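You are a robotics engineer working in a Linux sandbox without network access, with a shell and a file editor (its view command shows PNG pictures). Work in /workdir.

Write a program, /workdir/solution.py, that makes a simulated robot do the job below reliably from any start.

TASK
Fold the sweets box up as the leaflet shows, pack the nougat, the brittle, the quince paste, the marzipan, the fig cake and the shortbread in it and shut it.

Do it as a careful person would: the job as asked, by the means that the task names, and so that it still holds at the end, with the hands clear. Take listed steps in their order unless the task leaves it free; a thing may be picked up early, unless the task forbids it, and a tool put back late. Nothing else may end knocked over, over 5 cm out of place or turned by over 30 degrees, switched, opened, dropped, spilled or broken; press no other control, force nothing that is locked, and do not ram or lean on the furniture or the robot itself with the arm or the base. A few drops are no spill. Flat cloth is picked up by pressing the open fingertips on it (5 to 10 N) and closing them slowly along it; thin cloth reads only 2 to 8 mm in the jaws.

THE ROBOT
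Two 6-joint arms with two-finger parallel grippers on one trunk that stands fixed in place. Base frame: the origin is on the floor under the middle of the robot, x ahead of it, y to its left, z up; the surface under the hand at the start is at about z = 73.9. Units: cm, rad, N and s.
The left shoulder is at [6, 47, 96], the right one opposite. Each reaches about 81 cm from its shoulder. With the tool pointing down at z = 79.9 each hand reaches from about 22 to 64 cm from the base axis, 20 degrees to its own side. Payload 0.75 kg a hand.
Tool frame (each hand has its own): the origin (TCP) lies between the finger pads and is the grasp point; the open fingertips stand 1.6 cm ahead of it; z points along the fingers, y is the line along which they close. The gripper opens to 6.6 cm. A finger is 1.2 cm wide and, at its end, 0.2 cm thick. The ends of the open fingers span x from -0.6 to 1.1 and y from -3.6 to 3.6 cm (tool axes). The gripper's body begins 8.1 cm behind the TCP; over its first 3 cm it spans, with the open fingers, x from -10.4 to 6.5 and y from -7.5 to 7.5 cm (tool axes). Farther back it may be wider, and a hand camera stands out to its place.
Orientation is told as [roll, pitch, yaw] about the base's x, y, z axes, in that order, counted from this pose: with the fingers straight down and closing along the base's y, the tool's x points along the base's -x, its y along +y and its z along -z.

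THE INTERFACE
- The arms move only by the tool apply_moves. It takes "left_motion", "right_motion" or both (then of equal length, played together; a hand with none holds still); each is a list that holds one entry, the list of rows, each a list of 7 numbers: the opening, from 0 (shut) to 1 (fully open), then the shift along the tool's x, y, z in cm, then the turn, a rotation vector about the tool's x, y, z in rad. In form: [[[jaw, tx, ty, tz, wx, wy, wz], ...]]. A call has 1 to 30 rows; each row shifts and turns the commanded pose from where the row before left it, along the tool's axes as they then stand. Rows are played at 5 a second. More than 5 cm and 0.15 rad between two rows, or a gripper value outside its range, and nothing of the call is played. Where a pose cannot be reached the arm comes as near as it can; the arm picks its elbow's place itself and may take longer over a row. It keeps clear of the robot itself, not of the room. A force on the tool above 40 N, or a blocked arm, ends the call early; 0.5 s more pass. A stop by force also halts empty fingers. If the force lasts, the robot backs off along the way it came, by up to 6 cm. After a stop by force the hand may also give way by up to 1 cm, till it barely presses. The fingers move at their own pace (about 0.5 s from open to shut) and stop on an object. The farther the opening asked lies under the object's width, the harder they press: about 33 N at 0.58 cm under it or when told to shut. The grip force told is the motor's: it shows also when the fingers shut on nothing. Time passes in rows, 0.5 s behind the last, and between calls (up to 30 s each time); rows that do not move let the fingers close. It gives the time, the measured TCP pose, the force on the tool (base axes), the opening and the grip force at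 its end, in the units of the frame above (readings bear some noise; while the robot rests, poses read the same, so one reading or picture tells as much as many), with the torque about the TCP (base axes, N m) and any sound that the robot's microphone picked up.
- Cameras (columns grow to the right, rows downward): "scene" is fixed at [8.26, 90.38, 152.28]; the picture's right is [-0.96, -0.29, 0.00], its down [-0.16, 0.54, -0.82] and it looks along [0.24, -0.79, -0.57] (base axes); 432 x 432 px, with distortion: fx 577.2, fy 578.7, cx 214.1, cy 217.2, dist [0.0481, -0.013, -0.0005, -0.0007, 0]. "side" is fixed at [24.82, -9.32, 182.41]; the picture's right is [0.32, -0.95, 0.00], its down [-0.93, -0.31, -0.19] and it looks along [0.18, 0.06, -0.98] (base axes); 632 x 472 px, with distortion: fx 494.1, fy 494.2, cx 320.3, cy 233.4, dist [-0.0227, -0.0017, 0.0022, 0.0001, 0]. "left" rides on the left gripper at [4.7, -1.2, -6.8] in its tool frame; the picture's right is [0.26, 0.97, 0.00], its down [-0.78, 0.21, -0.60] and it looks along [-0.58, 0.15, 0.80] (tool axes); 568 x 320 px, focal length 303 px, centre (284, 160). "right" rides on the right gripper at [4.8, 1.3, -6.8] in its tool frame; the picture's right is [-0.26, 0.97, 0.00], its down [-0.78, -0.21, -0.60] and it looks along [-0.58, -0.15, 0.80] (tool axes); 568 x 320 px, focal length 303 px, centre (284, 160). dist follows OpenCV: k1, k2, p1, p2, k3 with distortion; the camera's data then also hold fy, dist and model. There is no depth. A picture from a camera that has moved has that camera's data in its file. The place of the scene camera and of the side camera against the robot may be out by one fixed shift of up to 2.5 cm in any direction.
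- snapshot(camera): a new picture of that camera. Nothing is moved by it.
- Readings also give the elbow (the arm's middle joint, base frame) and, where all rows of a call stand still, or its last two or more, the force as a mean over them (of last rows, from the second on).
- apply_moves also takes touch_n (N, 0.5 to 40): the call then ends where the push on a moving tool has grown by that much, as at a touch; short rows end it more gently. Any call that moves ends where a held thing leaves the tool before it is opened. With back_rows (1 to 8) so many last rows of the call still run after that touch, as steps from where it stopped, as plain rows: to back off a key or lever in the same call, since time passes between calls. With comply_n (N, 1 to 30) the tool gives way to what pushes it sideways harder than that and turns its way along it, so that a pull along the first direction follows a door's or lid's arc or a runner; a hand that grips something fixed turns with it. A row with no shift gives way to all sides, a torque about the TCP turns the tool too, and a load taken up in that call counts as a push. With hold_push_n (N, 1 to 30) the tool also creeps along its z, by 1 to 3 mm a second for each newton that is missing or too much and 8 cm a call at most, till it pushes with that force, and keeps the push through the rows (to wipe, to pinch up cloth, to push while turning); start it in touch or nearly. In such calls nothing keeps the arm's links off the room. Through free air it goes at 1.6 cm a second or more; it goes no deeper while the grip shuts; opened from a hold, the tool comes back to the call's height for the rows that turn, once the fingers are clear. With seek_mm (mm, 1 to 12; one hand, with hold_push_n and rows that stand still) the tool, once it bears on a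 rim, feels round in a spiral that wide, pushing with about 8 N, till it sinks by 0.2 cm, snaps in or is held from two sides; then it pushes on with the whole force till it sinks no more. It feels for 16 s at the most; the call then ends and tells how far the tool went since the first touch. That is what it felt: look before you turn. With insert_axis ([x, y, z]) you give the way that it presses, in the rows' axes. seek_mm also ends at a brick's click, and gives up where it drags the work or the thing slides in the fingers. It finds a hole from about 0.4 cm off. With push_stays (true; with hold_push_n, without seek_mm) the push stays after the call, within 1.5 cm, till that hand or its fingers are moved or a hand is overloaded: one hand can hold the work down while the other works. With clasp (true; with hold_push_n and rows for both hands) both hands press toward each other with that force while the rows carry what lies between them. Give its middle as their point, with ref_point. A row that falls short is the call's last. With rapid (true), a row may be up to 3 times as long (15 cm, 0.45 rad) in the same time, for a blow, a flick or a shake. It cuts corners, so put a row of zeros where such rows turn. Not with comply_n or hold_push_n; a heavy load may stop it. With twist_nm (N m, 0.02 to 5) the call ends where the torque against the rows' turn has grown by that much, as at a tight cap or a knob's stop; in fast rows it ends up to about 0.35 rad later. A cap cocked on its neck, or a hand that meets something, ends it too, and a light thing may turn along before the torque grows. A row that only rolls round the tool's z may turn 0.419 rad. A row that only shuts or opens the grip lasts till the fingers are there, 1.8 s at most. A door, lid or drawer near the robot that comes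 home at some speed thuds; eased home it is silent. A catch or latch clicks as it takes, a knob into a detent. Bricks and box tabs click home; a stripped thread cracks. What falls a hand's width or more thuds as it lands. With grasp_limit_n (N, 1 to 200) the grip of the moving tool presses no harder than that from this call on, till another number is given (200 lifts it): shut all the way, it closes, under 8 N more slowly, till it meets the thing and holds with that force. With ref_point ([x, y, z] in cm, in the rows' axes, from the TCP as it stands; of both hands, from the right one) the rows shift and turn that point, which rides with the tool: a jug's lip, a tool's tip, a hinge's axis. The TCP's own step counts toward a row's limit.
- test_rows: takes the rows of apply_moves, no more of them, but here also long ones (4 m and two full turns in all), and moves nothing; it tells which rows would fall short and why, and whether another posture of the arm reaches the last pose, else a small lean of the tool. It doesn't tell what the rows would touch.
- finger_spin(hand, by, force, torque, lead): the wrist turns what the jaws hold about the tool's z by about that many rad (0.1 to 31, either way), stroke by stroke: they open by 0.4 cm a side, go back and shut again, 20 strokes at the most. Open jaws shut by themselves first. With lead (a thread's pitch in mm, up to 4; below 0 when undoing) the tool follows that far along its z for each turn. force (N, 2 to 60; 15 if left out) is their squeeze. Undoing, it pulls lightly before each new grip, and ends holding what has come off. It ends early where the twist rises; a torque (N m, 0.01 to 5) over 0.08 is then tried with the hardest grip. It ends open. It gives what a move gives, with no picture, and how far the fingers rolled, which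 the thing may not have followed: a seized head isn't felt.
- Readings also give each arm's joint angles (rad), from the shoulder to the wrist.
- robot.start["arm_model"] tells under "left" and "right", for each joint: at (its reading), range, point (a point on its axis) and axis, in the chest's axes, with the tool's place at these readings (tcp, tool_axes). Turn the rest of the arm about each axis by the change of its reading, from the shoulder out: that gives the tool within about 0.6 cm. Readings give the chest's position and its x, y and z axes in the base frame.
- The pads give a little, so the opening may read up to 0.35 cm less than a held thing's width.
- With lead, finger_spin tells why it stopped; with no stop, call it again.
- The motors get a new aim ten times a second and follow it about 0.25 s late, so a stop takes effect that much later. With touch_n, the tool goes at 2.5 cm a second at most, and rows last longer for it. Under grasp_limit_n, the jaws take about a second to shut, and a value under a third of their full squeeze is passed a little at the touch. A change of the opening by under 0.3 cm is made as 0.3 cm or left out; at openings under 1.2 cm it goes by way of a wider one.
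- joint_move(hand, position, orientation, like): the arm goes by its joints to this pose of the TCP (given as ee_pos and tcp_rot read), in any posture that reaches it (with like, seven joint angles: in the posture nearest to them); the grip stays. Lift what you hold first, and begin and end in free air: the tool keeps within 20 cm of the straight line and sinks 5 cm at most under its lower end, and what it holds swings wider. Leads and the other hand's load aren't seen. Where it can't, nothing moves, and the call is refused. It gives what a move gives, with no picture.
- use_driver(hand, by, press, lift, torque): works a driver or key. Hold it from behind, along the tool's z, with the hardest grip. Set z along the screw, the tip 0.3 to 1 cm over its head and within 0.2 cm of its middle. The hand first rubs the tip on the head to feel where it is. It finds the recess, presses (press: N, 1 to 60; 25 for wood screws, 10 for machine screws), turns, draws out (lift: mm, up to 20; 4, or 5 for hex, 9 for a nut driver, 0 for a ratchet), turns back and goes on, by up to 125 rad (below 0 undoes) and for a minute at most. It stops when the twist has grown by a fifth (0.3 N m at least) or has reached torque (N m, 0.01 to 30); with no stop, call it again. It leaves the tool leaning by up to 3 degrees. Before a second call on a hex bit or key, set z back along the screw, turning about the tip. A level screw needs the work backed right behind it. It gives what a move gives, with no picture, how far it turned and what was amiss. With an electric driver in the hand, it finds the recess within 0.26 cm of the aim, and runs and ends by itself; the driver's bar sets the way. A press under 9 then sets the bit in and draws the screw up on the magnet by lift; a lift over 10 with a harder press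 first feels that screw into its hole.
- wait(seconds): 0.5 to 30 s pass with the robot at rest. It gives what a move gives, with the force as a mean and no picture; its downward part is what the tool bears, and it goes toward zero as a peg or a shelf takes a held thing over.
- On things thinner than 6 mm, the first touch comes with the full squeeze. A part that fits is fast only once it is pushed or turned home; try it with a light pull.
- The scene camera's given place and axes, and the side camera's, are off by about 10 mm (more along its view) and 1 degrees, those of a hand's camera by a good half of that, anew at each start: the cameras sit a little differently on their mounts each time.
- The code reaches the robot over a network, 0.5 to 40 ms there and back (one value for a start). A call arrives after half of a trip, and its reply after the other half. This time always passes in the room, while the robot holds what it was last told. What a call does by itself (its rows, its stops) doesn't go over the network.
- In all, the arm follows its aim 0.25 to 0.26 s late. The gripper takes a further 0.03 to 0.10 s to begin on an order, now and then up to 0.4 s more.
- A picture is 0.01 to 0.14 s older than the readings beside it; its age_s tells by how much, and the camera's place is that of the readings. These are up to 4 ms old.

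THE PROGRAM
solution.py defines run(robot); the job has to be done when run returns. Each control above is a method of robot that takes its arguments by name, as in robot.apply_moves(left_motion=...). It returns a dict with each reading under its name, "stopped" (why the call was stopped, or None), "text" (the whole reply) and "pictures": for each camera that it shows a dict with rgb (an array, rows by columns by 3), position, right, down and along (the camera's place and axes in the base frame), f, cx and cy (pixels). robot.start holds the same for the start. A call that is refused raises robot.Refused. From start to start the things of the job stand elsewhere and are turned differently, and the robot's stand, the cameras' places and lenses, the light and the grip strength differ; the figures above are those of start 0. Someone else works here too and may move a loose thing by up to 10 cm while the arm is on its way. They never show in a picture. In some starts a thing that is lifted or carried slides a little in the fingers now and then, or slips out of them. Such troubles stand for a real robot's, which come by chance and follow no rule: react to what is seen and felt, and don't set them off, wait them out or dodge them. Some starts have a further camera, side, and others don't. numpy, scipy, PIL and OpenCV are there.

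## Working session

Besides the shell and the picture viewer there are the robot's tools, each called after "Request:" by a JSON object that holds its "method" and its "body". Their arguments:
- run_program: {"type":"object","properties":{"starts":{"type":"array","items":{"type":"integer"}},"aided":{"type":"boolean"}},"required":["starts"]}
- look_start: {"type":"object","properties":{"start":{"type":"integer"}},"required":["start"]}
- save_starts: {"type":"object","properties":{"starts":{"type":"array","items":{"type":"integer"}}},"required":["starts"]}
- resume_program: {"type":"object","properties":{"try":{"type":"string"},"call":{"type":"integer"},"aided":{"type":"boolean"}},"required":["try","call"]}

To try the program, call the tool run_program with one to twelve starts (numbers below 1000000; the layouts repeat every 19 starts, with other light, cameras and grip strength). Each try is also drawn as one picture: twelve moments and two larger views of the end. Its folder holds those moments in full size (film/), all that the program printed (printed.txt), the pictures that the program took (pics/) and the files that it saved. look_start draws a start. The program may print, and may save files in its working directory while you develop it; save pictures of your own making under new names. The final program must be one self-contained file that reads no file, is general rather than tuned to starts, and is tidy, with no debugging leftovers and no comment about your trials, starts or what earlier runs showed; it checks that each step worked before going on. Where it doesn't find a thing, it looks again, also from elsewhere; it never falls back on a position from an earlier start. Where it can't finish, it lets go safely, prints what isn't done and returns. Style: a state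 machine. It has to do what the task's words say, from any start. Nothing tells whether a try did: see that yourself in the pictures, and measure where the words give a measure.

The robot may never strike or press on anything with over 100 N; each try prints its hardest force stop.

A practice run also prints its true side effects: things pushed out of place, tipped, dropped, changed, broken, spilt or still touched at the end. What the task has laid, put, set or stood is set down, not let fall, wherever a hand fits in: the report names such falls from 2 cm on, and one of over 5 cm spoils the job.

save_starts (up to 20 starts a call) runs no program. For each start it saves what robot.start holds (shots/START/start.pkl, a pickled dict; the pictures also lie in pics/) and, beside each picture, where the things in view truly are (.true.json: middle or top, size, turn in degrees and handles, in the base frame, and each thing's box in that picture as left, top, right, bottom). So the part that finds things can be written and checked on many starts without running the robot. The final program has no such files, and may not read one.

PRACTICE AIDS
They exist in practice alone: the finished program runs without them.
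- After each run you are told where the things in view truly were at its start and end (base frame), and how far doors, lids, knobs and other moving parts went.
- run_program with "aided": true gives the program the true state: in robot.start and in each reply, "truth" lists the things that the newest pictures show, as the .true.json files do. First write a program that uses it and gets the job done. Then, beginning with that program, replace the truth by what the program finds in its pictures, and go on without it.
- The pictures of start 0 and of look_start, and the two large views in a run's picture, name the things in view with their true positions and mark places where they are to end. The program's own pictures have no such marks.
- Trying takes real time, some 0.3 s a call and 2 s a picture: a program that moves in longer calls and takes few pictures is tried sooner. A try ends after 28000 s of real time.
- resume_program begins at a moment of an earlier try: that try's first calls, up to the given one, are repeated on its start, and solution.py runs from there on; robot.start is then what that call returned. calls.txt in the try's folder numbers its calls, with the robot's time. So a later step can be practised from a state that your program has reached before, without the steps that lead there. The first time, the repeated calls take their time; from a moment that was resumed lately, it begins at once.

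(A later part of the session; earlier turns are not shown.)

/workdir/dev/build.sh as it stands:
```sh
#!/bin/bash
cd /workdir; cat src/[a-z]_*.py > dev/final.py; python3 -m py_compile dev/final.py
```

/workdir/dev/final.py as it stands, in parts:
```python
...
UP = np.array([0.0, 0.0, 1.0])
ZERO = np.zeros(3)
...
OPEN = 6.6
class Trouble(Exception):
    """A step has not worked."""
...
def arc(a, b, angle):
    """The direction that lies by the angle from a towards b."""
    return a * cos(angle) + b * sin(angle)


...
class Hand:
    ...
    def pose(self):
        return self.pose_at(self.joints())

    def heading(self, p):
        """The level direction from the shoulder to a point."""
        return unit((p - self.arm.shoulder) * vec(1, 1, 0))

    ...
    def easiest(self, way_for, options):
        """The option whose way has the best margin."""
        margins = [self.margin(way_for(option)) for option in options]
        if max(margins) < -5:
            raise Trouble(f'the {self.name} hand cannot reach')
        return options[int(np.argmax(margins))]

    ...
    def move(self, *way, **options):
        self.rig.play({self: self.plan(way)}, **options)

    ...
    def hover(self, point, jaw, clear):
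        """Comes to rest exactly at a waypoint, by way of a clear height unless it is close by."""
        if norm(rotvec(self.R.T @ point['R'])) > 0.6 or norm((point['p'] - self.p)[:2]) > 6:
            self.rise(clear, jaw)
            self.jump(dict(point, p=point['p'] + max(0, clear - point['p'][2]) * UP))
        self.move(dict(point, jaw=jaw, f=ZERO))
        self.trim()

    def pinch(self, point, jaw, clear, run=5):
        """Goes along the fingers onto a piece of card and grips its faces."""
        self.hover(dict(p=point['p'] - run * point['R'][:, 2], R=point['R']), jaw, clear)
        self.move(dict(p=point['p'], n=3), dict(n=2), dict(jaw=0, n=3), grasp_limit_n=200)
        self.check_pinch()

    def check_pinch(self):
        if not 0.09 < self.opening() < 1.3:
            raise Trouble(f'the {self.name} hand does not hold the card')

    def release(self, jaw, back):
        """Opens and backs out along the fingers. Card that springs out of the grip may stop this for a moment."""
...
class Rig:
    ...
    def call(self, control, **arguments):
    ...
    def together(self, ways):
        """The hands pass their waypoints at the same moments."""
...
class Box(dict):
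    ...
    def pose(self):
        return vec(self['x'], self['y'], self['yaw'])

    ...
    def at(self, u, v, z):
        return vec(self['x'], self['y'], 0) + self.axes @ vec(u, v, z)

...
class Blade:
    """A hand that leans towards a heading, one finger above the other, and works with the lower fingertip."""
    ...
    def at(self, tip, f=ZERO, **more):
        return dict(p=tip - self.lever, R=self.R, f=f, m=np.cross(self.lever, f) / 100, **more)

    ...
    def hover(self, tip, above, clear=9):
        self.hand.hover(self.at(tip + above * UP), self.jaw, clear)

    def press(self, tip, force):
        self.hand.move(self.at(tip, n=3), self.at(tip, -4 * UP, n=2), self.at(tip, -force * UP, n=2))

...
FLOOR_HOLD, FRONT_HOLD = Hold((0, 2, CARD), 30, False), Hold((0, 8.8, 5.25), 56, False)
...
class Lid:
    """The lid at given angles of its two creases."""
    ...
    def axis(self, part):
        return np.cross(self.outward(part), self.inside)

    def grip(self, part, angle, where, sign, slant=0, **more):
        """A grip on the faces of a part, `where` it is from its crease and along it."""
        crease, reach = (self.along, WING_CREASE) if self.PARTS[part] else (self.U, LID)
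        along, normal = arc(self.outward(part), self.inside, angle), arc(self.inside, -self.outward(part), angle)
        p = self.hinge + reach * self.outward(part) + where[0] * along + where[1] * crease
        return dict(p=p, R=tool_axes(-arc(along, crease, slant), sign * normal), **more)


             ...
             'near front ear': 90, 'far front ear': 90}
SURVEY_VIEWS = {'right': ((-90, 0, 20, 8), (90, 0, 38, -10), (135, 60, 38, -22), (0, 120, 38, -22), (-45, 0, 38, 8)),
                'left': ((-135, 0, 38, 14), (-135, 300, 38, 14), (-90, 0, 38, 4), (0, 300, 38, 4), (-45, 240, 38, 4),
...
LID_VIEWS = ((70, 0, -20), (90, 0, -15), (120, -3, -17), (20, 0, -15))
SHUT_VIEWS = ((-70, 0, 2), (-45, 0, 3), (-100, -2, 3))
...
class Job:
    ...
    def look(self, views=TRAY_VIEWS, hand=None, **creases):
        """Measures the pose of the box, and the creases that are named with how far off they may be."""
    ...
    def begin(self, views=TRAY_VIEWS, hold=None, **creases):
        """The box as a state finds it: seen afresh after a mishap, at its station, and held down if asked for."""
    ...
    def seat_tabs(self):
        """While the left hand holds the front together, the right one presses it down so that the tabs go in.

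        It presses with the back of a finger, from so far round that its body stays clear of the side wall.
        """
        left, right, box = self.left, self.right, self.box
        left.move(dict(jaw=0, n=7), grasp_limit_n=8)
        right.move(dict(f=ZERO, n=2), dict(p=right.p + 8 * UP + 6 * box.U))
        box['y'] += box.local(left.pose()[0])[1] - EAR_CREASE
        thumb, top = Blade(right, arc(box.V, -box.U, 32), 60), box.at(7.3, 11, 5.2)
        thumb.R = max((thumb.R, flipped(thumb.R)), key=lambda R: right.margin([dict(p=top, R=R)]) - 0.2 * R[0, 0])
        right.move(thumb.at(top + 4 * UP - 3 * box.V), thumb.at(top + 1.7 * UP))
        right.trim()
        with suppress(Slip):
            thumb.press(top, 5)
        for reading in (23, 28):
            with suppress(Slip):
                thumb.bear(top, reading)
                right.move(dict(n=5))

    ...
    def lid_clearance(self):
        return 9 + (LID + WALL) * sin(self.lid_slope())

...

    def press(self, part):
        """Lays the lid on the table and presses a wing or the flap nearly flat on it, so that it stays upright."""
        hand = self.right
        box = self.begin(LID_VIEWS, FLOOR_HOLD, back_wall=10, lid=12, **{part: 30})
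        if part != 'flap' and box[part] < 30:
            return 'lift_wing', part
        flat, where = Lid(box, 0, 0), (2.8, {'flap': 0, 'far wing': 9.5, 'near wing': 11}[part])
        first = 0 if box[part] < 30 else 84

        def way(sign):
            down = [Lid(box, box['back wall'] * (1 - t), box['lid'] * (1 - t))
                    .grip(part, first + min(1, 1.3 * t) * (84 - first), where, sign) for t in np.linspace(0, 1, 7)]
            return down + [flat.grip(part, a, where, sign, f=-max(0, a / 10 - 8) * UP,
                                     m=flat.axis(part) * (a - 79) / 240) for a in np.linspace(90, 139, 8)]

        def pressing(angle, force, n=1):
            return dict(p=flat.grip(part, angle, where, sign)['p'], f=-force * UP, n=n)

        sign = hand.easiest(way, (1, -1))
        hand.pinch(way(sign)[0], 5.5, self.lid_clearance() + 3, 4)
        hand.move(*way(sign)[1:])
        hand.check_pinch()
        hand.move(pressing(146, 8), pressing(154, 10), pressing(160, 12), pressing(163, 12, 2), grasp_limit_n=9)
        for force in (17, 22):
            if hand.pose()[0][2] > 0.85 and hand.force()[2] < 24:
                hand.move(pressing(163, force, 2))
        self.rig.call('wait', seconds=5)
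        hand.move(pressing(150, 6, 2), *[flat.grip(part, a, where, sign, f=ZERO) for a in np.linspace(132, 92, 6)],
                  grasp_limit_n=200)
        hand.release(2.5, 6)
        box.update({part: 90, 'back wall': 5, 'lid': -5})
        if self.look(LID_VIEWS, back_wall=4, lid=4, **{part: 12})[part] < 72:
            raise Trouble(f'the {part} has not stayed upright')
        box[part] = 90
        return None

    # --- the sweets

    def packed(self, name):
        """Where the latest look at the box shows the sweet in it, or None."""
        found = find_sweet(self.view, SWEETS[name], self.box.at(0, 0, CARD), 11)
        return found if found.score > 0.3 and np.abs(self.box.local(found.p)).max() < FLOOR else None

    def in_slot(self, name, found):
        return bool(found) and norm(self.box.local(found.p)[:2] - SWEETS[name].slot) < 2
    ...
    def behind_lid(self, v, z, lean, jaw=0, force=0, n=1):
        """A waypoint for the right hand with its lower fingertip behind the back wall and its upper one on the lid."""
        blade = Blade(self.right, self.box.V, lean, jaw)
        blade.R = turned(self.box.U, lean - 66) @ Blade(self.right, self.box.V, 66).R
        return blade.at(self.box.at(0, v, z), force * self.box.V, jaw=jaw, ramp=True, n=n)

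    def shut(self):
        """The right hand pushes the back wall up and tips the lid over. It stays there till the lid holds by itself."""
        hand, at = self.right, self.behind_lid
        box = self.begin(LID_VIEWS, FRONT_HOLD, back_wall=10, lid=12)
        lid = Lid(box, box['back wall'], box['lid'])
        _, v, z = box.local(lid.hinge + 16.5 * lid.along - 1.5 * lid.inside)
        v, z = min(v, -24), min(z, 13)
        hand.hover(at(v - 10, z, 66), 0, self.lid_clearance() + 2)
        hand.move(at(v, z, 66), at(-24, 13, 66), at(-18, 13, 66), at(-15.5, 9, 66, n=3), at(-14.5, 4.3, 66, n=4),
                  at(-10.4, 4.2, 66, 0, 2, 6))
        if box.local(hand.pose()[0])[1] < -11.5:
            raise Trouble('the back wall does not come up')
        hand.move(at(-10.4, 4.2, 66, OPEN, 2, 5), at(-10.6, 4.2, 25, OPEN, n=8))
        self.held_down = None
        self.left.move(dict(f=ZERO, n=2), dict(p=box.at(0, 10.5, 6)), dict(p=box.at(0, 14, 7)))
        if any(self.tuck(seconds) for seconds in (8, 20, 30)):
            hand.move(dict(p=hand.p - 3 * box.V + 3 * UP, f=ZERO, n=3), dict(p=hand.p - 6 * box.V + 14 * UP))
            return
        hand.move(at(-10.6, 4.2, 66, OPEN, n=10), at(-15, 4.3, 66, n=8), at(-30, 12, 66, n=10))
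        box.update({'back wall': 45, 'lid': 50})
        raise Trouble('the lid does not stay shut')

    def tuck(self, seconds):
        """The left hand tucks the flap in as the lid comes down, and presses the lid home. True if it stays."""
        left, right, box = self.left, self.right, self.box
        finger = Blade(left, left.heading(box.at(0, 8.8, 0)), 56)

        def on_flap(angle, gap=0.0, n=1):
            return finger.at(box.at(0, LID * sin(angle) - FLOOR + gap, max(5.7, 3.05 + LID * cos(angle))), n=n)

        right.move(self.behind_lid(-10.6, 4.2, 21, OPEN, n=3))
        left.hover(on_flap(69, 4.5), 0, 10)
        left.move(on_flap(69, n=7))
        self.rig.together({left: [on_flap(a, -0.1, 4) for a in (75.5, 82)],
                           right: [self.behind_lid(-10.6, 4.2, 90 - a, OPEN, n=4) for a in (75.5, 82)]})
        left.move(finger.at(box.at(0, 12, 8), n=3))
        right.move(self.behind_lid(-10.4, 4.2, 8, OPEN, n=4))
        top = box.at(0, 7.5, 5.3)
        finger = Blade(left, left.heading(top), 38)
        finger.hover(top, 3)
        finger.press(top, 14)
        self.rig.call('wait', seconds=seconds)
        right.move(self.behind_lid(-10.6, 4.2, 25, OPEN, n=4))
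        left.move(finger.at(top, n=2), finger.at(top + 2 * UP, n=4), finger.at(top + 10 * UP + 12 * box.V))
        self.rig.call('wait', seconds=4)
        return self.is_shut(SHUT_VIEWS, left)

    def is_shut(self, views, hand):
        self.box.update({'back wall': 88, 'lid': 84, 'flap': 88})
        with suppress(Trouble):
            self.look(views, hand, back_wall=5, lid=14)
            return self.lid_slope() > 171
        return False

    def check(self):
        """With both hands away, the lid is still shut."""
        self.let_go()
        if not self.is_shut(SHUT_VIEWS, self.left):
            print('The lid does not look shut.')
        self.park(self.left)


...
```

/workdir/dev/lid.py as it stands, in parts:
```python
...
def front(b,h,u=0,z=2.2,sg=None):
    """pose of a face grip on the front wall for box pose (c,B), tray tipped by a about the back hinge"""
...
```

```bash
cd /workdir; cat src/c_grips.py; grep -n "def together" -A22 src/a_motion.py
```

```text
# --------------------------------------------------------------------------------------- how the hands take hold

class Blade:
    """A hand that leans towards a heading, one finger above the other, and works with the lower fingertip."""

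    def __init__(self, hand, heading, lean, jaw=0):
        self.hand, self.jaw = hand, jaw
        self.up = arc(unit(heading), UP, lean)
        R = leaning(heading, lean, self.up)
        self.R = R if R[0, 0] < 0 else flipped(R)
        self.lever = -(jaw / 2 + 0.17) * self.up

    def at(self, tip, f=ZERO, **more):
        return dict(p=tip - self.lever, R=self.R, f=f, m=np.cross(self.lever, f) / 100, **more)

    def tip(self):
        p, R = self.hand.pose()
        return p + R @ self.R.T @ self.lever

    def hover(self, tip, above, clear=9):
        self.hand.hover(self.at(tip + above * UP), self.jaw, clear)

    def press(self, tip, force):
        self.hand.move(self.at(tip, n=3), self.at(tip, -4 * UP, n=2), self.at(tip, -force * UP, n=2))

    def bear(self, tip, reading):
        """Presses harder, step by step, until the force reads about that much."""
        for _ in range(5):
            missing = reading - norm(self.hand.force())
            if missing < 2 or self.hand.f[2] < -33:
                return
            self.hand.move(self.at(tip, self.hand.f - min(7, missing / 1.7) * UP, n=2))


Hold = namedtuple('Hold', 'place lean square')
FLOOR_HOLD, FRONT_HOLD = Hold((0, 2, CARD), 30, False), Hold((0, 8.8, 5.25), 56, False)


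def blank_hold(u):
    """Where and how the left hand holds the flat inner wall down; `square` is to the box, else it is along the arm."""
    return Hold((u, 18.5, CARD), 42, True)


def on_side(box, s, angle, sign, lift=0):
    """A grip on the faces of a side wall."""
    along, normal = arc(s * box.U, UP, angle), arc(UP, -s * box.U, angle)
    return dict(p=box.at(s * FLOOR, -1, CARD / 2 + lift) + 2 * along, R=tool_axes(-along, sign * normal))


def on_ear(box, s, end, side_angle, ear_angle, where, sign, slant=0, twist=0, **more):
    """A grip on the faces of an ear, `where` it is from the side's crease and from its own.

    The tool points at the side's crease or, by the slant, at the ear's.
    """
    along, normal = arc(s * box.U, UP, side_angle), arc(UP, -s * box.U, side_angle)
    outward, face = arc(end * box.V, normal, ear_angle), arc(normal, -end * box.V, ear_angle + twist)
    p = box.at(s * FLOOR, end * EAR_CREASE, CARD / 2) + where[0] * along + where[1] * outward
    return dict(p=p, R=tool_axes(-arc(along, outward, slant), sign * face), **more)


def under_inner_wall(box, u, front_angle, bend, depth):
    """A point on the outer face of the inner wall, and the normal that points into that face."""
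    def towards(angle):
        return arc(box.V, UP, front_angle + angle)

    top = box.at(u, FLOOR, CARD / 2) + WALL * towards(0) + 0.6 * towards(bend / 2)
    return top + depth * towards(bend) - CARD / 2 * towards(bend + 90), towards(bend + 90)


def on_inner_wall(box, front_angle, slope, sign, **more):
    """A grip on the faces of the inner wall, which stands at the slope to the table."""
    p, normal = under_inner_wall(box, 0, front_angle, slope - front_angle, 1.4)
    return dict(p=p + CARD / 2 * normal, R=tool_axes(-arc(box.V, UP, slope), sign * normal), **more)


class Lid:
    """The lid at given angles of its two creases."""
    PARTS = {'near wing': -1, 'far wing': 1, 'flap': 0}

    def __init__(self, box, back_angle, lid_angle):
        self.U = box.U
        self.hinge = box.at(0, -FLOOR, CARD / 2) + WALL * arc(-box.V, UP, back_angle)
        self.along = arc(-box.V, UP, back_angle + lid_angle)
        self.inside = arc(UP, box.V, back_angle + lid_angle)

    def outward(self, part):
        return self.PARTS[part] * self.U if self.PARTS[part] else self.along

    def axis(self, part):
        return np.cross(self.outward(part), self.inside)

    def grip(self, part, angle, where, sign, slant=0, **more):
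        """A grip on the faces of a part, `where` it is from its crease and along it."""
        crease, reach = (self.along, WING_CREASE) if self.PARTS[part] else (self.U, LID)
        along, normal = arc(self.outward(part), self.inside, angle), arc(self.inside, -self.outward(part), angle)
        p = self.hinge + reach * self.outward(part) + where[0] * along + where[1] * crease
        return dict(p=p, R=tool_axes(-arc(along, crease, slant), sign * normal), **more)


def between(a, b, share):
    """The box at that share of the way from its pose to another."""
    return a.placed(*(a.pose + share * (vec(*b) - a.pose)))
377:    def together(self, ways):
378-        """The hands pass their waypoints at the same moments."""
379-        rows = {hand: [] for hand in ways}
380-        for points in zip(*ways.values()):
381-            for hand, point in zip(rows, points):
382-                rows[hand] += hand.plan([point])
383-            count = max(map(len, rows.values()))
384-            for hand, part in rows.items():
385-                part += [[hand.jaw / OPEN] + [0.0] * 6] * (count - len(part))
386-        self.play(rows)
```

```bash
cd /workdir; sed -n 325,376p src/a_motion.py; grep -n "def move" -A12 src/a_motion.py; grep -n "def hover" -A16 src/a_motion.py; cat dev/dry.py | head -40
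```

```text
            self.jump(dict(point, p=point['p'] + max(0, clear - point['p'][2]) * UP))
        self.move(dict(point, jaw=jaw, f=ZERO))
        self.trim()

    def pinch(self, point, jaw, clear, run=5):
        """Goes along the fingers onto a piece of card and grips its faces."""
        self.hover(dict(p=point['p'] - run * point['R'][:, 2], R=point['R']), jaw, clear)
        self.move(dict(p=point['p'], n=3), dict(n=2), dict(jaw=0, n=3), grasp_limit_n=200)
        self.check_pinch()

    def check_pinch(self):
        if not 0.09 < self.opening() < 1.3:
            raise Trouble(f'the {self.name} hand does not hold the card')

    def release(self, jaw, back):
        """Opens and backs out along the fingers. Card that springs out of the grip may stop this for a moment."""
        goal = dict(p=self.p - back * self.R[:, 2], R=self.R, f=ZERO)
        for way in ([dict(jaw=jaw, n=3), goal], [dict(goal, jaw=jaw, n=6)]):
            with suppress(Trouble):
                return self.move(*way, grasp_limit_n=200)
        return self.move(dict(goal, jaw=jaw, n=6))


class Rig:
    """The robot's two hands and its latest reply."""

    def __init__(self, robot):
        self.robot, self.reply = robot, dict(robot.start)
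        self.left, self.right = Hand(self, 'left'), Hand(self, 'right')
        self.heard = ''

    def call(self, control, **arguments):
        try:
            reply = getattr(self.robot, control)(**arguments)
        except self.robot.Refused as refusal:
            raise Refusal(f'{control} was refused: {refusal}') from None
        self.reply.update(reply)
        self.heard += ''.join(line for line in reply['text'].splitlines() if line.startswith('heard'))
        cut_short = [hand for hand in (self.left, self.right)
                     if reply['stopped'] or f'{hand.name} hand out of reach' in reply['text']]
        for hand in cut_short:
            hand.anchor()
        if cut_short:
            reason = reply['stopped'] or 'out of reach'
            raise (Slip if 'left the tool' in reason else Trouble)(f'{control} ended early: {reason}')
        return reply

    def play(self, rows, **options):
        for first in range(0, max(map(len, rows.values())), 30):
            motions = {f'{hand.name}_motion': [part[first:first + 30]] for hand, part in rows.items()}
            self.call('apply_moves', **motions, **options)

270:    def move(self, *way, **options):
271-        self.rig.play({self: self.plan(way)}, **options)
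272-
273-    def trim(self, times=2):
274-        """Takes out the error by which the joints have come to rest off their aim. Only in free air."""
275-        for _ in range(times):
276-            q = self.joints()
277-            p, R = self.pose_at(q)
278-            if norm(p - self.p) < 0.1 and norm(rotvec(R @ self.R.T)) < 0.007:
279-                return
280-            if norm(p - self.p) > 2.5:
281-                raise Trouble(f'the {self.name} hand fell short')
282-            error = self.q - q
321:    def hover(self, point, jaw, clear):
322-        """Comes to rest exactly at a waypoint, by way of a clear height unless it is close by."""
323-        if norm(rotvec(self.R.T @ point['R'])) > 0.6 or norm((point['p'] - self.p)[:2]) > 6:
324-            self.rise(clear, jaw)
325-            self.jump(dict(point, p=point['p'] + max(0, clear - point['p'][2]) * UP))
326-        self.move(dict(point, jaw=jaw, f=ZERO))
327-        self.trim()
328-
329-    def pinch(self, point, jaw, clear, run=5):
330-        """Goes along the fingers onto a piece of card and grips its faces."""
331-        self.hover(dict(p=point['p'] - run * point['R'][:, 2], R=point['R']), jaw, clear)
332-        self.move(dict(p=point['p'], n=3), dict(n=2), dict(jaw=0, n=3), grasp_limit_n=200)
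333-        self.check_pinch()
334-
335-    def check_pinch(self):
336-        if not 0.09 < self.opening() < 1.3:
337-            raise Trouble(f'the {self.name} hand does not hold the card')
"""Kinematic dry run of dev/final.py: python3 dev/dry.py [starts] ; looks return the expected state plus a small error"""
import sys,pickle,json,time; sys.path.insert(0,'/workdir/dev')
import final
from final import *
np.set_printoptions(precision=2,suppress=True,linewidth=200,legacy='1.25')
class Fake:
    class Refused(Exception): pass
    def __init__(s,n):
        s.start=pickle.load(open(f'/workdir/shots/{n}/start.pkl','rb')); s.r=dict(s.start); s.calls=0; s.pics=0; s.width=.19
        s.arm={h:Arm(s.start['arm_model'][h],s.start['chest position']) for h in('left','right')}; s.q={h:np.array(s.r[h+'_joint angles'])[JOINTS] for h in s.arm}
    def out(s):
        s.calls+=1
        for h,a in s.arm.items():
            p,R,_=a.forward(s.q[h]); s.r[h+'_ee_pos']=list(p+TABLE); s.r[h+'_tcp_rot']=list(Rotation.from_matrix(R@TOOL_DOWN).as_euler('xyz')); s.r[h+'_joint angles']=list(np.insert(s.q[h],2,0))
        return dict(s.r,stopped=None,text='heard: click')
    def apply_moves(s,left_motion=None,right_motion=None,**k):
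        for h,mo in(('left',left_motion),('right',right_motion)):
            if not mo: continue
            assert 1<=len(mo[0])<=30; json.dumps(mo); p,R,_=s.arm[h].forward(s.q[h])
            for r in mo[0]: p=p+R@r[1:4]; R=R@spin(r[4:]); s.q[h],e=s.arm[h].inverse(p,R,s.q[h]); s.r[h+'_opening']=round(max(s.width,r[0]*6.6),2)
        s.r['time_s']+=.5+.2*len((left_motion or right_motion)[0]); return s.out()
    def joint_move(s,hand,position,orientation,like): s.q[hand]=np.array(like)[JOINTS]; s.r['time_s']+=2; return s.out()
    def wait(s,seconds): s.r['time_s']+=seconds; return s.out()
    def snapshot(s,camera): s.pics+=1; return s.out()
def truth(n):
    T={}
    for c in('scene','side','left','right'):
        try: d=json.load(open(f'/workdir/shots/{n}/pics/000_{c}.true.json'))
        except FileNotFoundError: continue
        for t in (d['things'] if isinstance(d,dict) else d): T[t['name']]=t
    return T
def dry(n,noise=1,verbose=False,psi=None):
    f=Fake(n); job=Job(f); T=truth(n); rnd=np.random.default_rng(n); b=T['sweets box']; P=[*b['centre'][:2],b['yaw']%360-180]
    class Fit:
        quality=1
        def __init__(s,view,box,spreads): s.box=box; s.first=spreads['x']==7
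        def by_area(s,c=0): return s
        def by_edges(s): return s
        def doubt(s): return 0
        def values(s):
```

```bash
cd /workdir; python3 - <<'E'
import re
p='src/d_job.py'; s=open(p).read()
s=s.replace("thumb, top = Blade(right, arc(box.V, -box.U, 32), 60), box.at(7.3, 11, 5.2)","thumb, top = Blade(right, arc(box.V, -box.U, 32), 64), box.at(7.3, 10.8, 5.2)")
a=s.index("    def press(self, part):"); b=s.index("    # --- the sweets")
s=s[:a]+'''    def press(self, part):
        """Lays the lid on the table and bends a wing or the flap far over.

        A wing is pressed nearly flat, so that it stays upright and finds its way into the box. The flap keeps some of
        its spring, by which it will hold the lid shut.
        """
        hand, wing = self.right, part != 'flap'
        box = self.begin(LID_VIEWS, FLOOR_HOLD, back_wall=10, lid=12, **{part: 30})
        if wing and box[part] < 30:
            return 'lift_wing', part
        flat, where = Lid(box, 0, 0), (2.8, {'flap': 0, 'far wing': 9.5, 'near wing': 11}[part])
        bend, rest = (139, 90) if wing else (131, 71)
        first = 0 if box[part] < 30 else rest - 6

        def way(sign):
            down = [Lid(box, box['back wall'] * (1 - t), box['lid'] * (1 - t))
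                    .grip(part, first + min(1, 1.3 * t) * (84 - first), where, sign) for t in np.linspace(0, 1, 7)]
            return down + [flat.grip(part, a, where, sign, f=-max(0, a / 10 - 8) * UP,
                                     m=flat.axis(part) * (a - 79) / 240) for a in np.linspace(90, bend, 8)]

        def pressing(angle, force, n=1):
            return dict(p=flat.grip(part, angle, where, sign)['p'], f=-force * UP, n=n)

        sign = hand.easiest(way, (1, -1))
        hand.pinch(way(sign)[0], 5.5, self.lid_clearance() + 3, 4)
        hand.move(*way(sign)[1:])
        hand.check_pinch()
        if wing:
            hand.move(pressing(146, 8), pressing(154, 10), pressing(160, 12), pressing(163, 12, 2), grasp_limit_n=9)
            for force in (17, 22):
                if hand.pose()[0][2] > 0.85 and hand.force()[2] < 24:
                    hand.move(pressing(163, force, 2))
        self.rig.call('wait', seconds=5)
        hand.move(*[pressing(150, 6, 2)] * wing,
                  *[flat.grip(part, a, where, sign, f=ZERO) for a in np.linspace(bend - 7, rest + 2, 6)], grasp_limit_n=200)
        hand.release(2.5, 6)
        box.update({part: rest, 'back wall': 5, 'lid': -5})
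        if self.look(LID_VIEWS, back_wall=4, lid=4, **{part: 12})[part] < rest - 18:
            raise Trouble(f'the {part} has not stayed upright')
        box[part] = rest
        return None

'''+s[b:]
a=s.index("        hand.move(at(-10.4, 4.2, 66, OPEN, 2, 5), at(-10.6, 4.2, 25, OPEN, n=8))"); b=s.index("    def is_shut(")
s=s[:a]+'''        self.held_down = None
        try:
            hand.move(at(-10.4, 4.2, 66, OPEN, 2, 5), at(-10.6, 4.2, 25, OPEN, n=8))
            self.left.move(dict(f=ZERO, n=2), dict(p=box.at(0, 10.5, 6)), dict(p=box.at(0, 14, 7)))
            if any(self.tuck(depth) and self.press_lid() for depth in (0, 0.5, 1)):
                hand.move(dict(p=hand.p - 3 * box.V + 3 * UP, f=ZERO, n=3), dict(p=hand.p - 6 * box.V + 14 * UP))
                return
            hand.move(at(-10.6, 4.2, 66, OPEN, n=10), at(-15, 4.3, 66, n=8), at(-30, 12, 66, n=10))
            raise Trouble('the lid does not stay shut')
        except Trouble:
            box.update(LID_AJAR)
            raise

    def tuck(self, depth):
        """The left hand bends the flap in and draws it down behind the front. True if the lid then comes down freely."""
        left, right, box = self.left, self.right, self.box
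        finger = Blade(left, left.heading(box.at(0, 8.8, 0)), 56)

        def on_flap(v, z, n=1):
            return finger.at(box.at(0, v, z), n=n)

        def on_lid(lean, force=0, n=1):
            return self.behind_lid(-10.6, 4.2, lean, OPEN, force, n)

        right.move(on_lid(24, n=3))
        left.hover(on_flap(12.4, 11.6), 0, 10)
        self.rig.together({left: [on_flap(9.7, 9.6, 4), on_flap(7.5 - depth, 7.9, 6), on_flap(7.9 - depth, 5.3, 7)],
                           right: [on_lid(24), on_lid(23, 2, 6), on_lid(18, 2, 7)]})
        try:
            right.move(on_lid(12, 1, 5), touch_n=22)
            left.move(on_flap(11.5, 7.7, 4))
            right.move(on_lid(8, n=4), touch_n=22)
            return True
        except Trouble:
            self.rig.together({left: [on_flap(13, 8.5, 6)], right: [on_lid(24, n=6)]})
            return False

    def press_lid(self):
        """Presses the lid home, lets it go and looks at it. True if it has stayed shut."""
        left, box = self.left, self.box
        top = box.at(0, 7.5, 5.3)
        finger = Blade(left, left.heading(top), 38)
        finger.hover(top, 3)
        finger.press(top, 14)
        self.rig.call('wait', seconds=8)
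        self.right.move(self.behind_lid(-10.6, 4.2, 25, OPEN, n=4))
        left.move(finger.at(top, n=2), finger.at(top + 2 * UP, n=4), finger.at(top + 10 * UP + 12 * box.V))
        self.rig.call('wait', seconds=4)
        return self.is_shut(SHUT_VIEWS, left)

'''+s[b:]
s=s.replace("SURVEY_VIEWS = {","LID_AJAR = {'back wall': 45, 'lid': 45, 'flap': 72}\nSURVEY_VIEWS = {",1)
s=s.replace("def is_shut(self, views, hand):","def is_shut(self):").replace("self.look(views, hand, back_wall=5, lid=14)","self.look(SHUT_VIEWS, self.left, back_wall=5, lid=14)").replace("self.is_shut(SHUT_VIEWS, left)","self.is_shut()").replace("self.is_shut(SHUT_VIEWS, self.left)","self.is_shut()")
open(p,'w').write(s)
E
dev/build.sh; cd dev; timeout 200 python3 dry.py 16 0 5 2>&1 | tail -12; cd ..; cp dev/final.py solution.py
```

```text
   16 nougat leans [27, 36]
   16 brittle leans [24, 42]
16 [ 38. -20.  26.] sim 819 calls 498 pics 65
   0 nougat leans [24, 33]
   0 marzipan leans [24, 12]
0 [ 50. -20.   0.] sim 817 calls 495 pics 65
5 [ 47. -24. -21.] sim 819 calls 499 pics 66
```

Request:
{"method": "run_program", "body": {"starts": [1001,1002,1003,1004]}}

```text
start 1001: the program ran to its end; ended at 894 s after 569 calls; force stops 0; side effects: none; picture: runs/111_start1001/film.png
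truly, at the start (base frame, cm): sweets box middle [46.4, -21.6, 74.0], turned -178.0 degrees; nougat middle [32.8, 8.7, 74.8], turned -37.0 degrees; sweets box inside top [46.4, -21.8, 74.2], turned -178.0 degrees; brittle middle [28.1, 21.2, 74.8], turned -17.0 degrees; quince paste middle [43.9, 10.9, 74.8], turned 4.0 degrees; marzipan middle [42.1, 20.7, 74.8], turned -23.0 degrees; fig cake middle [52.3, 7.8, 74.8], turned 14.0 degrees; shortbread middle [62.1, 7.1, 74.8], turned 32.0 degrees; sweets box right front ear middle [33.4, -9.2, 74.0], turned to -0.0 degrees (shut 90.0, open 0.0); sweets box right side middle [33.8, -22.0, 74.0], turned to 0.0 degrees (shut 90.0, open 0.0); sweets box front wall middle [46.0, -9.0, 74.0], turned to -0.0 degrees (shut 90.0, open 0.0); sweets box wall top middle [46.0, -6.2, 74.0], turned to -0.0 degrees (shut 90.0, open 0.0); sweets box inner wall middle [45.9, -3.4, 74.0], turned to 0.0 degrees (shut 90.0, open 0.0); sweets box right back ear middle [34.2, -34.5, 74.0], turned to 0.0 degrees (shut 90.0, open 0.0); sweets box back wall middle [46.8, -34.2, 74.0], turned to -0.0 degrees (shut 90.0, open 0.0); sweets box left front ear middle [58.6, -8.5, 74.0], turned to -0.0 degrees (shut 90.0, open 0.0)
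truly, at the end (base frame, cm): sweets box middle [32.5, -14.2, 74.0], turned -166.0 degrees; nougat middle [28.5, -19.0, 75.1], turned -76.0 degrees; sweets box inside top [32.5, -14.4, 74.2], turned -166.0 degrees; brittle middle [32.8, -17.8, 75.1], turned -73.0 degrees; quince paste middle [37.6, -15.4, 75.1], turned -76.0 degrees; marzipan middle [31.6, -8.8, 75.1], turned -77.0 degrees; fig cake middle [36.4, -8.2, 75.1], turned -75.0 degrees; shortbread middle [26.1, -10.3, 75.1], turned 15.0 degrees; sweets box right back ear middle [27.7, -25.5, 76.5], turned to 91.9 degrees (shut 90.0, open 0.0); sweets box back wall middle [35.0, -24.2, 76.5], turned to 87.7 degrees (shut 90.0, open 0.0); sweets box left back ear middle [42.1, -21.9, 76.5], turned to 92.0 degrees (shut 90.0, open 0.0); sweets box lid middle [32.6, -14.9, 78.9], turned to 92.3 degrees (shut 90.0, open 0.0); sweets box right lid wing middle [23.2, -17.0, 77.0], turned to 91.8 degrees (shut 90.0, open 0.0); sweets box right side middle [22.6, -16.7, 76.5], turned to 89.5 degrees (shut 90.0, open 0.0); sweets box left front ear middle [37.1, -2.9, 76.5], turned to 89.6 degrees (shut 90.0, open 0.0); sweets box left lid wing middle [41.8, -12.3, 77.0], turned to 94.4 degrees (shut 90.0, open 0.0)
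truly, parts that move: sweets box right front ear turns from 90 (shut) to 0 (open) degrees: -0 at the start, -2.4 to 154.2 on the way, 89.6 at the end; sweets box right side turns from 90 (shut) to 0 (open) degrees: 0 at the start, 0 to 136.1 on the way, 89.5 at the end; sweets box front wall turns from 90 (shut) to 0 (open) degrees: -0 at the start, -1.3 to 90.6 on the way, 89.4 at the end; sweets box wall top turns from 90 (shut) to 0 (open) degrees: -0 at the start, -0.2 to 94.6 on the way, 92.1 at the end; sweets box inner wall turns from 90 (shut) to 0 (open) degrees: 0 at the start, 0 to 126.4 on the way, 87.1 at the end; sweets box right back ear turns from 90 (shut) to 0 (open) degrees: 0 at the start, -0.9 to 162.5 on the way, 91.9 at the end; sweets box back wall turns from 90 (shut) to 0 (open) degrees: -0 at the start, -1.7 to 90.6 on the way, 87.7 at the end; sweets box left front ear turns from 90 (shut) to 0 (open) degrees: -0 at the start, -1.6 to 153.2 on the way, 89.6 at the end

start 1002: the program ran to its end; ended at 1094 s after 701 calls; force stops 0; side effects: none; picture: runs/111_start1002/film.png
truly, at the start (base frame, cm): sweets box middle [40.3, -16.4, 74.0], turned -177.0 degrees; nougat middle [33.1, 10.0, 74.8], turned -15.0 degrees; sweets box inside top [40.3, -16.6, 74.2], turned -177.0 degrees; brittle middle [40.0, 17.1, 74.8], turned -15.0 degrees; quince paste middle [55.3, 8.4, 74.8], turned 10.0 degrees; marzipan middle [50.1, 16.4, 74.8], turned 10.0 degrees; fig cake middle [59.5, 15.9, 74.8], turned -5.0 degrees; shortbread middle [61.7, 25.7, 74.8], turned 34.0 degrees; sweets box front wall middle [39.7, -3.8, 74.0], turned to -0.0 degrees (shut 90.0, open 0.0); sweets box right front ear middle [27.1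, -4.3, 74.0], turned to -0.0 degrees (shut 90.0, open 0.0); sweets box wall top middle [39.6, -1.0, 74.0], turned to -0.0 degrees (shut 90.0, open 0.0); sweets box right side middle [27.7, -17.1, 74.0], turned to 0.0 degrees (shut 90.0, open 0.0); sweets box inner wall middle [39.4, 1.7, 74.0], turned to 0.0 degrees (shut 90.0, open 0.0); sweets box left front ear middle [52.3, -3.1, 74.0], turned to -0.0 degrees (shut 90.0, open 0.0); sweets box left side middle [52.9, -15.8, 74.0], turned to 0.0 degrees (shut 90.0, open 0.0); sweets box back wall middle [40.9, -29.0, 74.0], turned to -0.0 degrees (shut 90.0, open 0.0)
truly, at the end (base frame, cm): sweets box middle [32.4, -14.5, 74.0], turned -167.0 degrees; nougat middle [28.4, -19.2, 75.1], turned -77.0 degrees; sweets box inside top [32.5, -14.7, 74.2], turned -167.0 degrees; brittle middle [33.1, -17.9, 75.1], turned -77.0 degrees; quince paste middle [37.8, -15.8, 75.1], turned -77.0 degrees; marzipan middle [31.3, -10.3, 75.1], turned -77.0 degrees; fig cake middle [36.4, -9.4, 75.1], turned -77.0 degrees; shortbread middle [26.4, -11.3, 75.1], turned -78.0 degrees; sweets box right back ear middle [27.3, -25.6, 76.5], turned to 93.2 degrees (shut 90.0, open 0.0); sweets box back wall middle [34.7, -24.5, 76.5], turned to 87.9 degrees (shut 90.0, open 0.0); sweets box left back ear middle [41.8, -22.3, 76.5], turned to 93.2 degrees (shut 90.0, open 0.0); sweets box lid middle [32.6, -15.2, 78.9], turned to 92.5 degrees (shut 90.0, open 0.0); sweets box right lid wing middle [23.2, -17.0, 77.0], turned to 93.9 degrees (shut 90.0, open 0.0); sweets box right side middle [22.5, -16.8, 76.5], turned to 89.6 degrees (shut 90.0, open 0.0); sweets box left lid wing middle [41.8, -12.7, 77.0], turned to 93.2 degrees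 (shut 90.0, open 0.0); sweets box left side middle [42.3, -12.2, 76.5], turned to 89.6 degrees (shut 90.0, open 0.0)
truly, parts that move: sweets box front wall turns from 90 (shut) to 0 (open) degrees: -0 at the start, -1.6 to 92 on the way, 89.4 at the end; sweets box right front ear turns from 90 (shut) to 0 (open) degrees: -0 at the start, -1.4 to 151.3 on the way, 89.6 at the end; sweets box wall top turns from 90 (shut) to 0 (open) degrees: -0 at the start, -0.2 to 94.8 on the way, 92.1 at the end; sweets box right side turns from 90 (shut) to 0 (open) degrees: 0 at the start, 0 to 134.6 on the way, 89.6 at the end; sweets box inner wall turns from 90 (shut) to 0 (open) degrees: 0 at the start, 0 to 126 on the way, 87 at the end; sweets box left front ear turns from 90 (shut) to 0 (open) degrees: -0 at the start, -1.5 to 148.4 on the way, 89.6 at the end; sweets box left side turns from 90 (shut) to 0 (open) degrees: 0 at the start, 0 to 134.3 on the way, 89.6 at the end; sweets box back wall turns from 90 (shut) to 0 (open) degrees: -0 at the start, -2.2 to 90.7 on the way, 87.9 at the end
roll_in: apply_moves ended early: stopped in row 3 (left hand): the held thing left the tool; the commanded pose is now the measured one
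roll_in: the front has sprung open

start 1003: the program ran to its end; ended at 852 s after 562 calls; force stops 3, the hardest at 44 N; side effects: none; picture: runs/111_start1003/film.png
truly, at the start (base frame, cm): sweets box middle [40.1, -14.5, 74.0], turned 169.0 degrees; nougat middle [31.2, 12.7, 74.8], turned -5.0 degrees; sweets box inside top [40.0, -14.7, 74.2], turned 169.0 degrees; brittle middle [36.1, 25.6, 74.8], turned 0.0 degrees; quince paste middle [43.1, 11.4, 74.8], turned -3.0 degrees; marzipan middle [44.1, 18.9, 74.8], turned -14.0 degrees; fig cake middle [51.3, 12.0, 74.8], turned -4.0 degrees; shortbread middle [56.7, 18.6, 74.8], turned -6.0 degrees; sweets box right side middle [27.7, -12.2, 74.0], turned to 0.0 degrees (shut 90.0, open 0.0); sweets box right front ear middle [30.0, 0.3, 74.0], turned to -0.0 degrees (shut 90.0, open 0.0); sweets box front wall middle [42.4, -2.1, 74.0], turned to -0.0 degrees (shut 90.0, open 0.0); sweets box inner wall middle [43.4, 3.3, 74.0], turned to 0.0 degrees (shut 90.0, open 0.0); sweets box wall top middle [42.9, 0.6, 74.0], turned to -0.0 degrees (shut 90.0, open 0.0); sweets box right back ear middle [25.4, -24.6, 74.0], turned to 0.0 degrees (shut 90.0, open 0.0); sweets box back wall middle [37.7, -27.0, 74.0], turned to -0.0 degrees (shut 90.0, open 0.0); sweets box left side middle [52.5, -16.9, 74.0], turned to 0.0 degrees (shut 90.0, open 0.0)
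truly, at the end (base frame, cm): sweets box middle [32.5, -14.5, 74.0], turned -164.0 degrees; nougat middle [31.2, 12.7, 74.8], turned -5.0 degrees; sweets box inside top [32.5, -14.7, 74.2], turned -164.0 degrees; brittle middle [36.1, 25.6, 74.8], turned 0.0 degrees; quince paste middle [43.1, 11.4, 74.8], turned -3.0 degrees; marzipan middle [44.1, 18.9, 74.8], turned -14.0 degrees; fig cake middle [51.3, 12.0, 74.8], turned -4.0 degrees; shortbread middle [56.7, 18.6, 74.8], turned -6.0 degrees; sweets box right lid wing middle [28.8, -41.0, 78.5], turned to 60.2 degrees (shut 90.0, open 0.0); sweets box lid flap middle [42.2, -49.1, 77.8], turned to -0.5 degrees (shut 90.0, open 0.0); sweets box lid middle [39.0, -37.9, 76.8], turned to -18.8 degrees (shut 90.0, open 0.0); sweets box left lid wing middle [49.3, -35.2, 78.5], turned to 60.5 degrees (shut 90.0, open 0.0); sweets box right back ear middle [28.0, -25.9, 76.5], turned to 91.9 degrees (shut 90.0, open 0.0); sweets box back wall middle [35.8, -26.5, 75.0], turned to 23.6 degrees (shut 90.0, open 0.0); sweets box left back ear middle [42.3, -22.0, 76.5], turned to 90.6 degrees (shut 90.0, open 0.0); sweets box right side middle [22.7, -17.3, 76.5], turned to 89.7 degrees (shut 90.0, open 0.0)
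truly, parts that move: sweets box right side turns from 90 (shut) to 0 (open) degrees: 0 at the start, 0 to 133 on the way, 89.7 at the end; sweets box right front ear turns from 90 (shut) to 0 (open) degrees: -0 at the start, -1.4 to 153.7 on the way, 89.6 at the end; sweets box front wall turns from 90 (shut) to 0 (open) degrees: -0 at the start, -3.5 to 90.6 on the way, 89.4 at the end; sweets box inner wall turns from 90 (shut) to 0 (open) degrees: 0 at the start, 0 to 122.1 on the way, 86.8 at the end; sweets box wall top turns from 90 (shut) to 0 (open) degrees: -0 at the start, -0.2 to 93.9 on the way, 92.3 at the end; sweets box right back ear turns from 90 (shut) to 0 (open) degrees: 0 at the start, -4.7 to 162.8 on the way, 91.9 at the end; sweets box back wall turns from 90 (shut) to 0 (open) degrees: -0 at the start, -3 to 24.4 on the way, 23.6 at the end; sweets box left side turns from 90 (shut) to 0 (open) degrees: 0 at the start, 0 to 135.4 on the way, 89.4 at the end
roll_in: apply_moves ended early: stopped in row 3 (left hand): the held thing left the tool; the commanded pose is now the measured one
roll_in: the front has sprung open
press flap: apply_moves ended early: stopped in row 13 (right hand): the held thing left the tool; the commanded pose is now the measured one
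press flap: apply_moves ended early: stopped in row 4 (right hand): the force on the tool passed its limit at 44 N (the readings are from after the stop); the commanded pose is now the measured one
press flap: apply_moves ended early: stopped in row 4 (right hand): the force on the tool passed its limit at 44 N (the readings are from after the stop); the commanded pose is now the measured one
press flap: apply_moves ended early: stopped in row 4 (right hand): the force on the tool passed its limit at 40 N (the readings are from after the stop); the commanded pose is now the measured one
Not done: press flap, press far wing, press near wing, raise_lid folded, pack nougat, pack brittle, pack quince paste, pack marzipan, pack fig cake, pack shortbread, shut, check

start 1004: the program ran to its end; ended at 1046 s after 671 calls; force stops 0; side effects: none; picture: runs/111_start1004/film.png
truly, at the start (base frame, cm): sweets box middle [38.4, -20.3, 74.0], turned -154.0 degrees; nougat middle [30.2, 6.4, 74.8], turned 17.0 degrees; sweets box inside top [38.5, -20.4, 74.2], turned -154.0 degrees; brittle middle [29.3, 17.8, 74.8], turned -11.0 degrees; quince paste middle [41.5, 8.7, 74.8], turned 14.0 degrees; marzipan middle [43.2, 23.0, 74.8], turned 5.0 degrees; fig cake middle [55.5, 5.4, 74.8], turned 12.0 degrees; shortbread middle [56.9, 17.2, 74.8], turned 31.0 degrees; sweets box front wall middle [32.9, -8.9, 74.0], turned to -0.0 degrees (shut 90.0, open 0.0); sweets box left side middle [49.8, -14.7, 74.0], turned to 0.0 degrees (shut 90.0, open 0.0); sweets box wall top middle [31.7, -6.4, 74.0], turned to -0.0 degrees (shut 90.0, open 0.0); sweets box left front ear middle [44.2, -3.3, 74.0], turned to -0.0 degrees (shut 90.0, open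 0.0); sweets box inner wall middle [30.5, -4.0, 74.0], turned to 0.0 degrees (shut 90.0, open 0.0); sweets box right side middle [27.1, -25.8, 74.0], turned to 0.0 degrees (shut 90.0, open 0.0); sweets box right front ear middle [21.5, -14.4, 74.0], turned to -0.0 degrees (shut 90.0, open 0.0); sweets box back wall middle [44.0, -31.6, 74.0], turned to -0.0 degrees (shut 90.0, open 0.0)
truly, at the end (base frame, cm): sweets box middle [32.6, -14.4, 74.0], turned -165.0 degrees; nougat middle [28.6, -19.1, 75.1], turned -75.0 degrees; sweets box inside top [32.7, -14.6, 74.2], turned -165.0 degrees; brittle middle [33.1, -17.6, 75.1], turned -75.0 degrees; quince paste middle [37.7, -15.2, 75.1], turned -76.0 degrees; marzipan middle [31.0, -9.6, 75.1], turned -75.0 degrees; fig cake middle [36.2, -8.5, 75.1], turned 15.0 degrees; shortbread middle [26.1, -10.7, 75.1], turned -75.0 degrees; sweets box right back ear middle [28.0, -25.8, 76.5], turned to 91.1 degrees (shut 90.0, open 0.0); sweets box back wall middle [35.3, -24.3, 76.5], turned to 87.7 degrees (shut 90.0, open 0.0); sweets box left back ear middle [42.3, -21.9, 76.5], turned to 91.4 degrees (shut 90.0, open 0.0); sweets box lid middle [32.8, -15.1, 78.9], turned to 92.7 degrees (shut 90.0, open 0.0); sweets box right lid wing middle [23.4, -17.3, 76.9], turned to 91.0 degrees (shut 90.0, open 0.0); sweets box right side middle [22.8, -17.1, 76.5], turned to 89.6 degrees (shut 90.0, open 0.0); sweets box left lid wing middle [42.0, -12.3, 76.9], turned to 92.7 degrees (shut 90.0, open 0.0); sweets box left front ear middle [37.0, -3.0, 76.5], turned to 89.6 degrees (shut 90.0, open 0.0)
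truly, parts that move: sweets box front wall turns from 90 (shut) to 0 (open) degrees: -0 at the start, -0.8 to 91 on the way, 89.4 at the end; sweets box left side turns from 90 (shut) to 0 (open) degrees: 0 at the start, 0 to 135.1 on the way, 89.5 at the end; sweets box wall top turns from 90 (shut) to 0 (open) degrees: -0 at the start, -0.2 to 94.8 on the way, 92.2 at the end; sweets box left front ear turns from 90 (shut) to 0 (open) degrees: -0 at the start, -1 to 152 on the way, 89.6 at the end; sweets box inner wall turns from 90 (shut) to 0 (open) degrees: 0 at the start, 0 to 124.6 on the way, 87 at the end; sweets box right side turns from 90 (shut) to 0 (open) degrees: 0 at the start, 0 to 135.7 on the way, 89.6 at the end; sweets box right front ear turns from 90 (shut) to 0 (open) degrees: -0 at the start, -1.8 to 154.3 on the way, 89.6 at the end; sweets box back wall turns from 90 (shut) to 0 (open) degrees: -0 at the start, -2.1 to 90.6 on the way, 87.7 at the end
roll_in: the front has sprung open
```

```bash
cd /workdir; cp solution.py dev/good_111.py
cat runs/111_start1003/calls.txt | tail -90 | cut -c1-200; ls runs/111_start1003 runs/111_start1003/pics | tail -30
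```

```text
473 714.2 s apply_moves
474 716.9 s apply_moves
475 722.9 s apply_moves
476 725.9 s apply_moves
477 727.6 s apply_moves
478 729.0 s apply_moves
479 732.0 s joint_move
480 732.1 s snapshot
481 733.2 s apply_moves
482 734.8 s joint_move
483 735.9 s apply_moves
484 736.6 s apply_moves
485 737.4 s apply_moves
486 740.1 s apply_moves
487 746.0 s apply_moves
488 749.0 s apply_moves
489 750.7 s apply_moves
490 752.1 s apply_moves
491 754.0 s joint_move
492 754.1 s snapshot
493 755.1 s apply_moves
494 757.1 s joint_move
495 758.6 s apply_moves
496 759.3 s apply_moves
497 760.1 s apply_moves
498 762.6 s apply_moves
499 766.0 s apply_moves
500 767.6 s apply_moves
501 769.3 s apply_moves
502 770.6 s joint_move
503 773.0 s apply_moves
504 774.4 s apply_moves
505 775.9 s joint_move
506 777.0 s apply_moves
507 778.8 s joint_move
508 778.8 s snapshot
509 780.9 s joint_move
510 782.2 s apply_moves
511 783.0 s apply_moves
512 783.8 s apply_moves
513 785.7 s apply_moves
514 786.5 s joint_move
515 786.5 s snapshot
516 787.4 s apply_moves
517 789.5 s joint_move
518 791.1 s apply_moves
519 793.1 s apply_moves
520 794.9 s joint_move
521 797.2 s apply_moves
522 798.6 s apply_moves
523 800.1 s joint_move
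524 801.0 s apply_moves
525 802.8 s joint_move
526 802.8 s snapshot
527 804.9 s joint_move
528 806.3 s apply_moves
529 807.1 s apply_moves
530 807.8 s apply_moves
531 809.8 s apply_moves
532 810.5 s joint_move
533 810.6 s snapshot
534 811.6 s apply_moves
535 813.7 s joint_move
536 815.4 s apply_moves
537 817.3 s apply_moves
538 819.1 s joint_move
539 821.4 s apply_moves
540 822.8 s apply_moves
541 824.2 s joint_move
542 825.0 s apply_moves
543 826.8 s joint_move
544 826.8 s snapshot
545 828.9 s joint_move
546 830.2 s apply_moves
547 831.0 s apply_moves
548 832.9 s apply_moves
549 833.7 s joint_move
550 833.7 s snapshot
551 834.6 s apply_moves
552 836.6 s joint_move
553 838.2 s apply_moves
554 839.7 s apply_moves
555 841.7 s apply_moves
556 843.4 s joint_move
557 845.7 s apply_moves
558 847.1 s apply_moves
559 848.5 s joint_move
560 849.3 s joint_move
561 850.9 s apply_moves
562 851.8 s joint_move
376_right.json
376_right.png
430_right.json
430_right.png
436_right.json
436_right.png
487_right.json
487_right.png
500_right.json
500_right.png
507_right.json
507_right.png
520_right.json
520_right.png
531_right.json
531_right.png
544_right.json
544_right.png
561_right.json
561_right.png
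568_right.json
568_right.png
579_right.json
579_right.png
586_right.json
586_right.png
598_right.json
598_right.png
604_right.json
604_right.png
```

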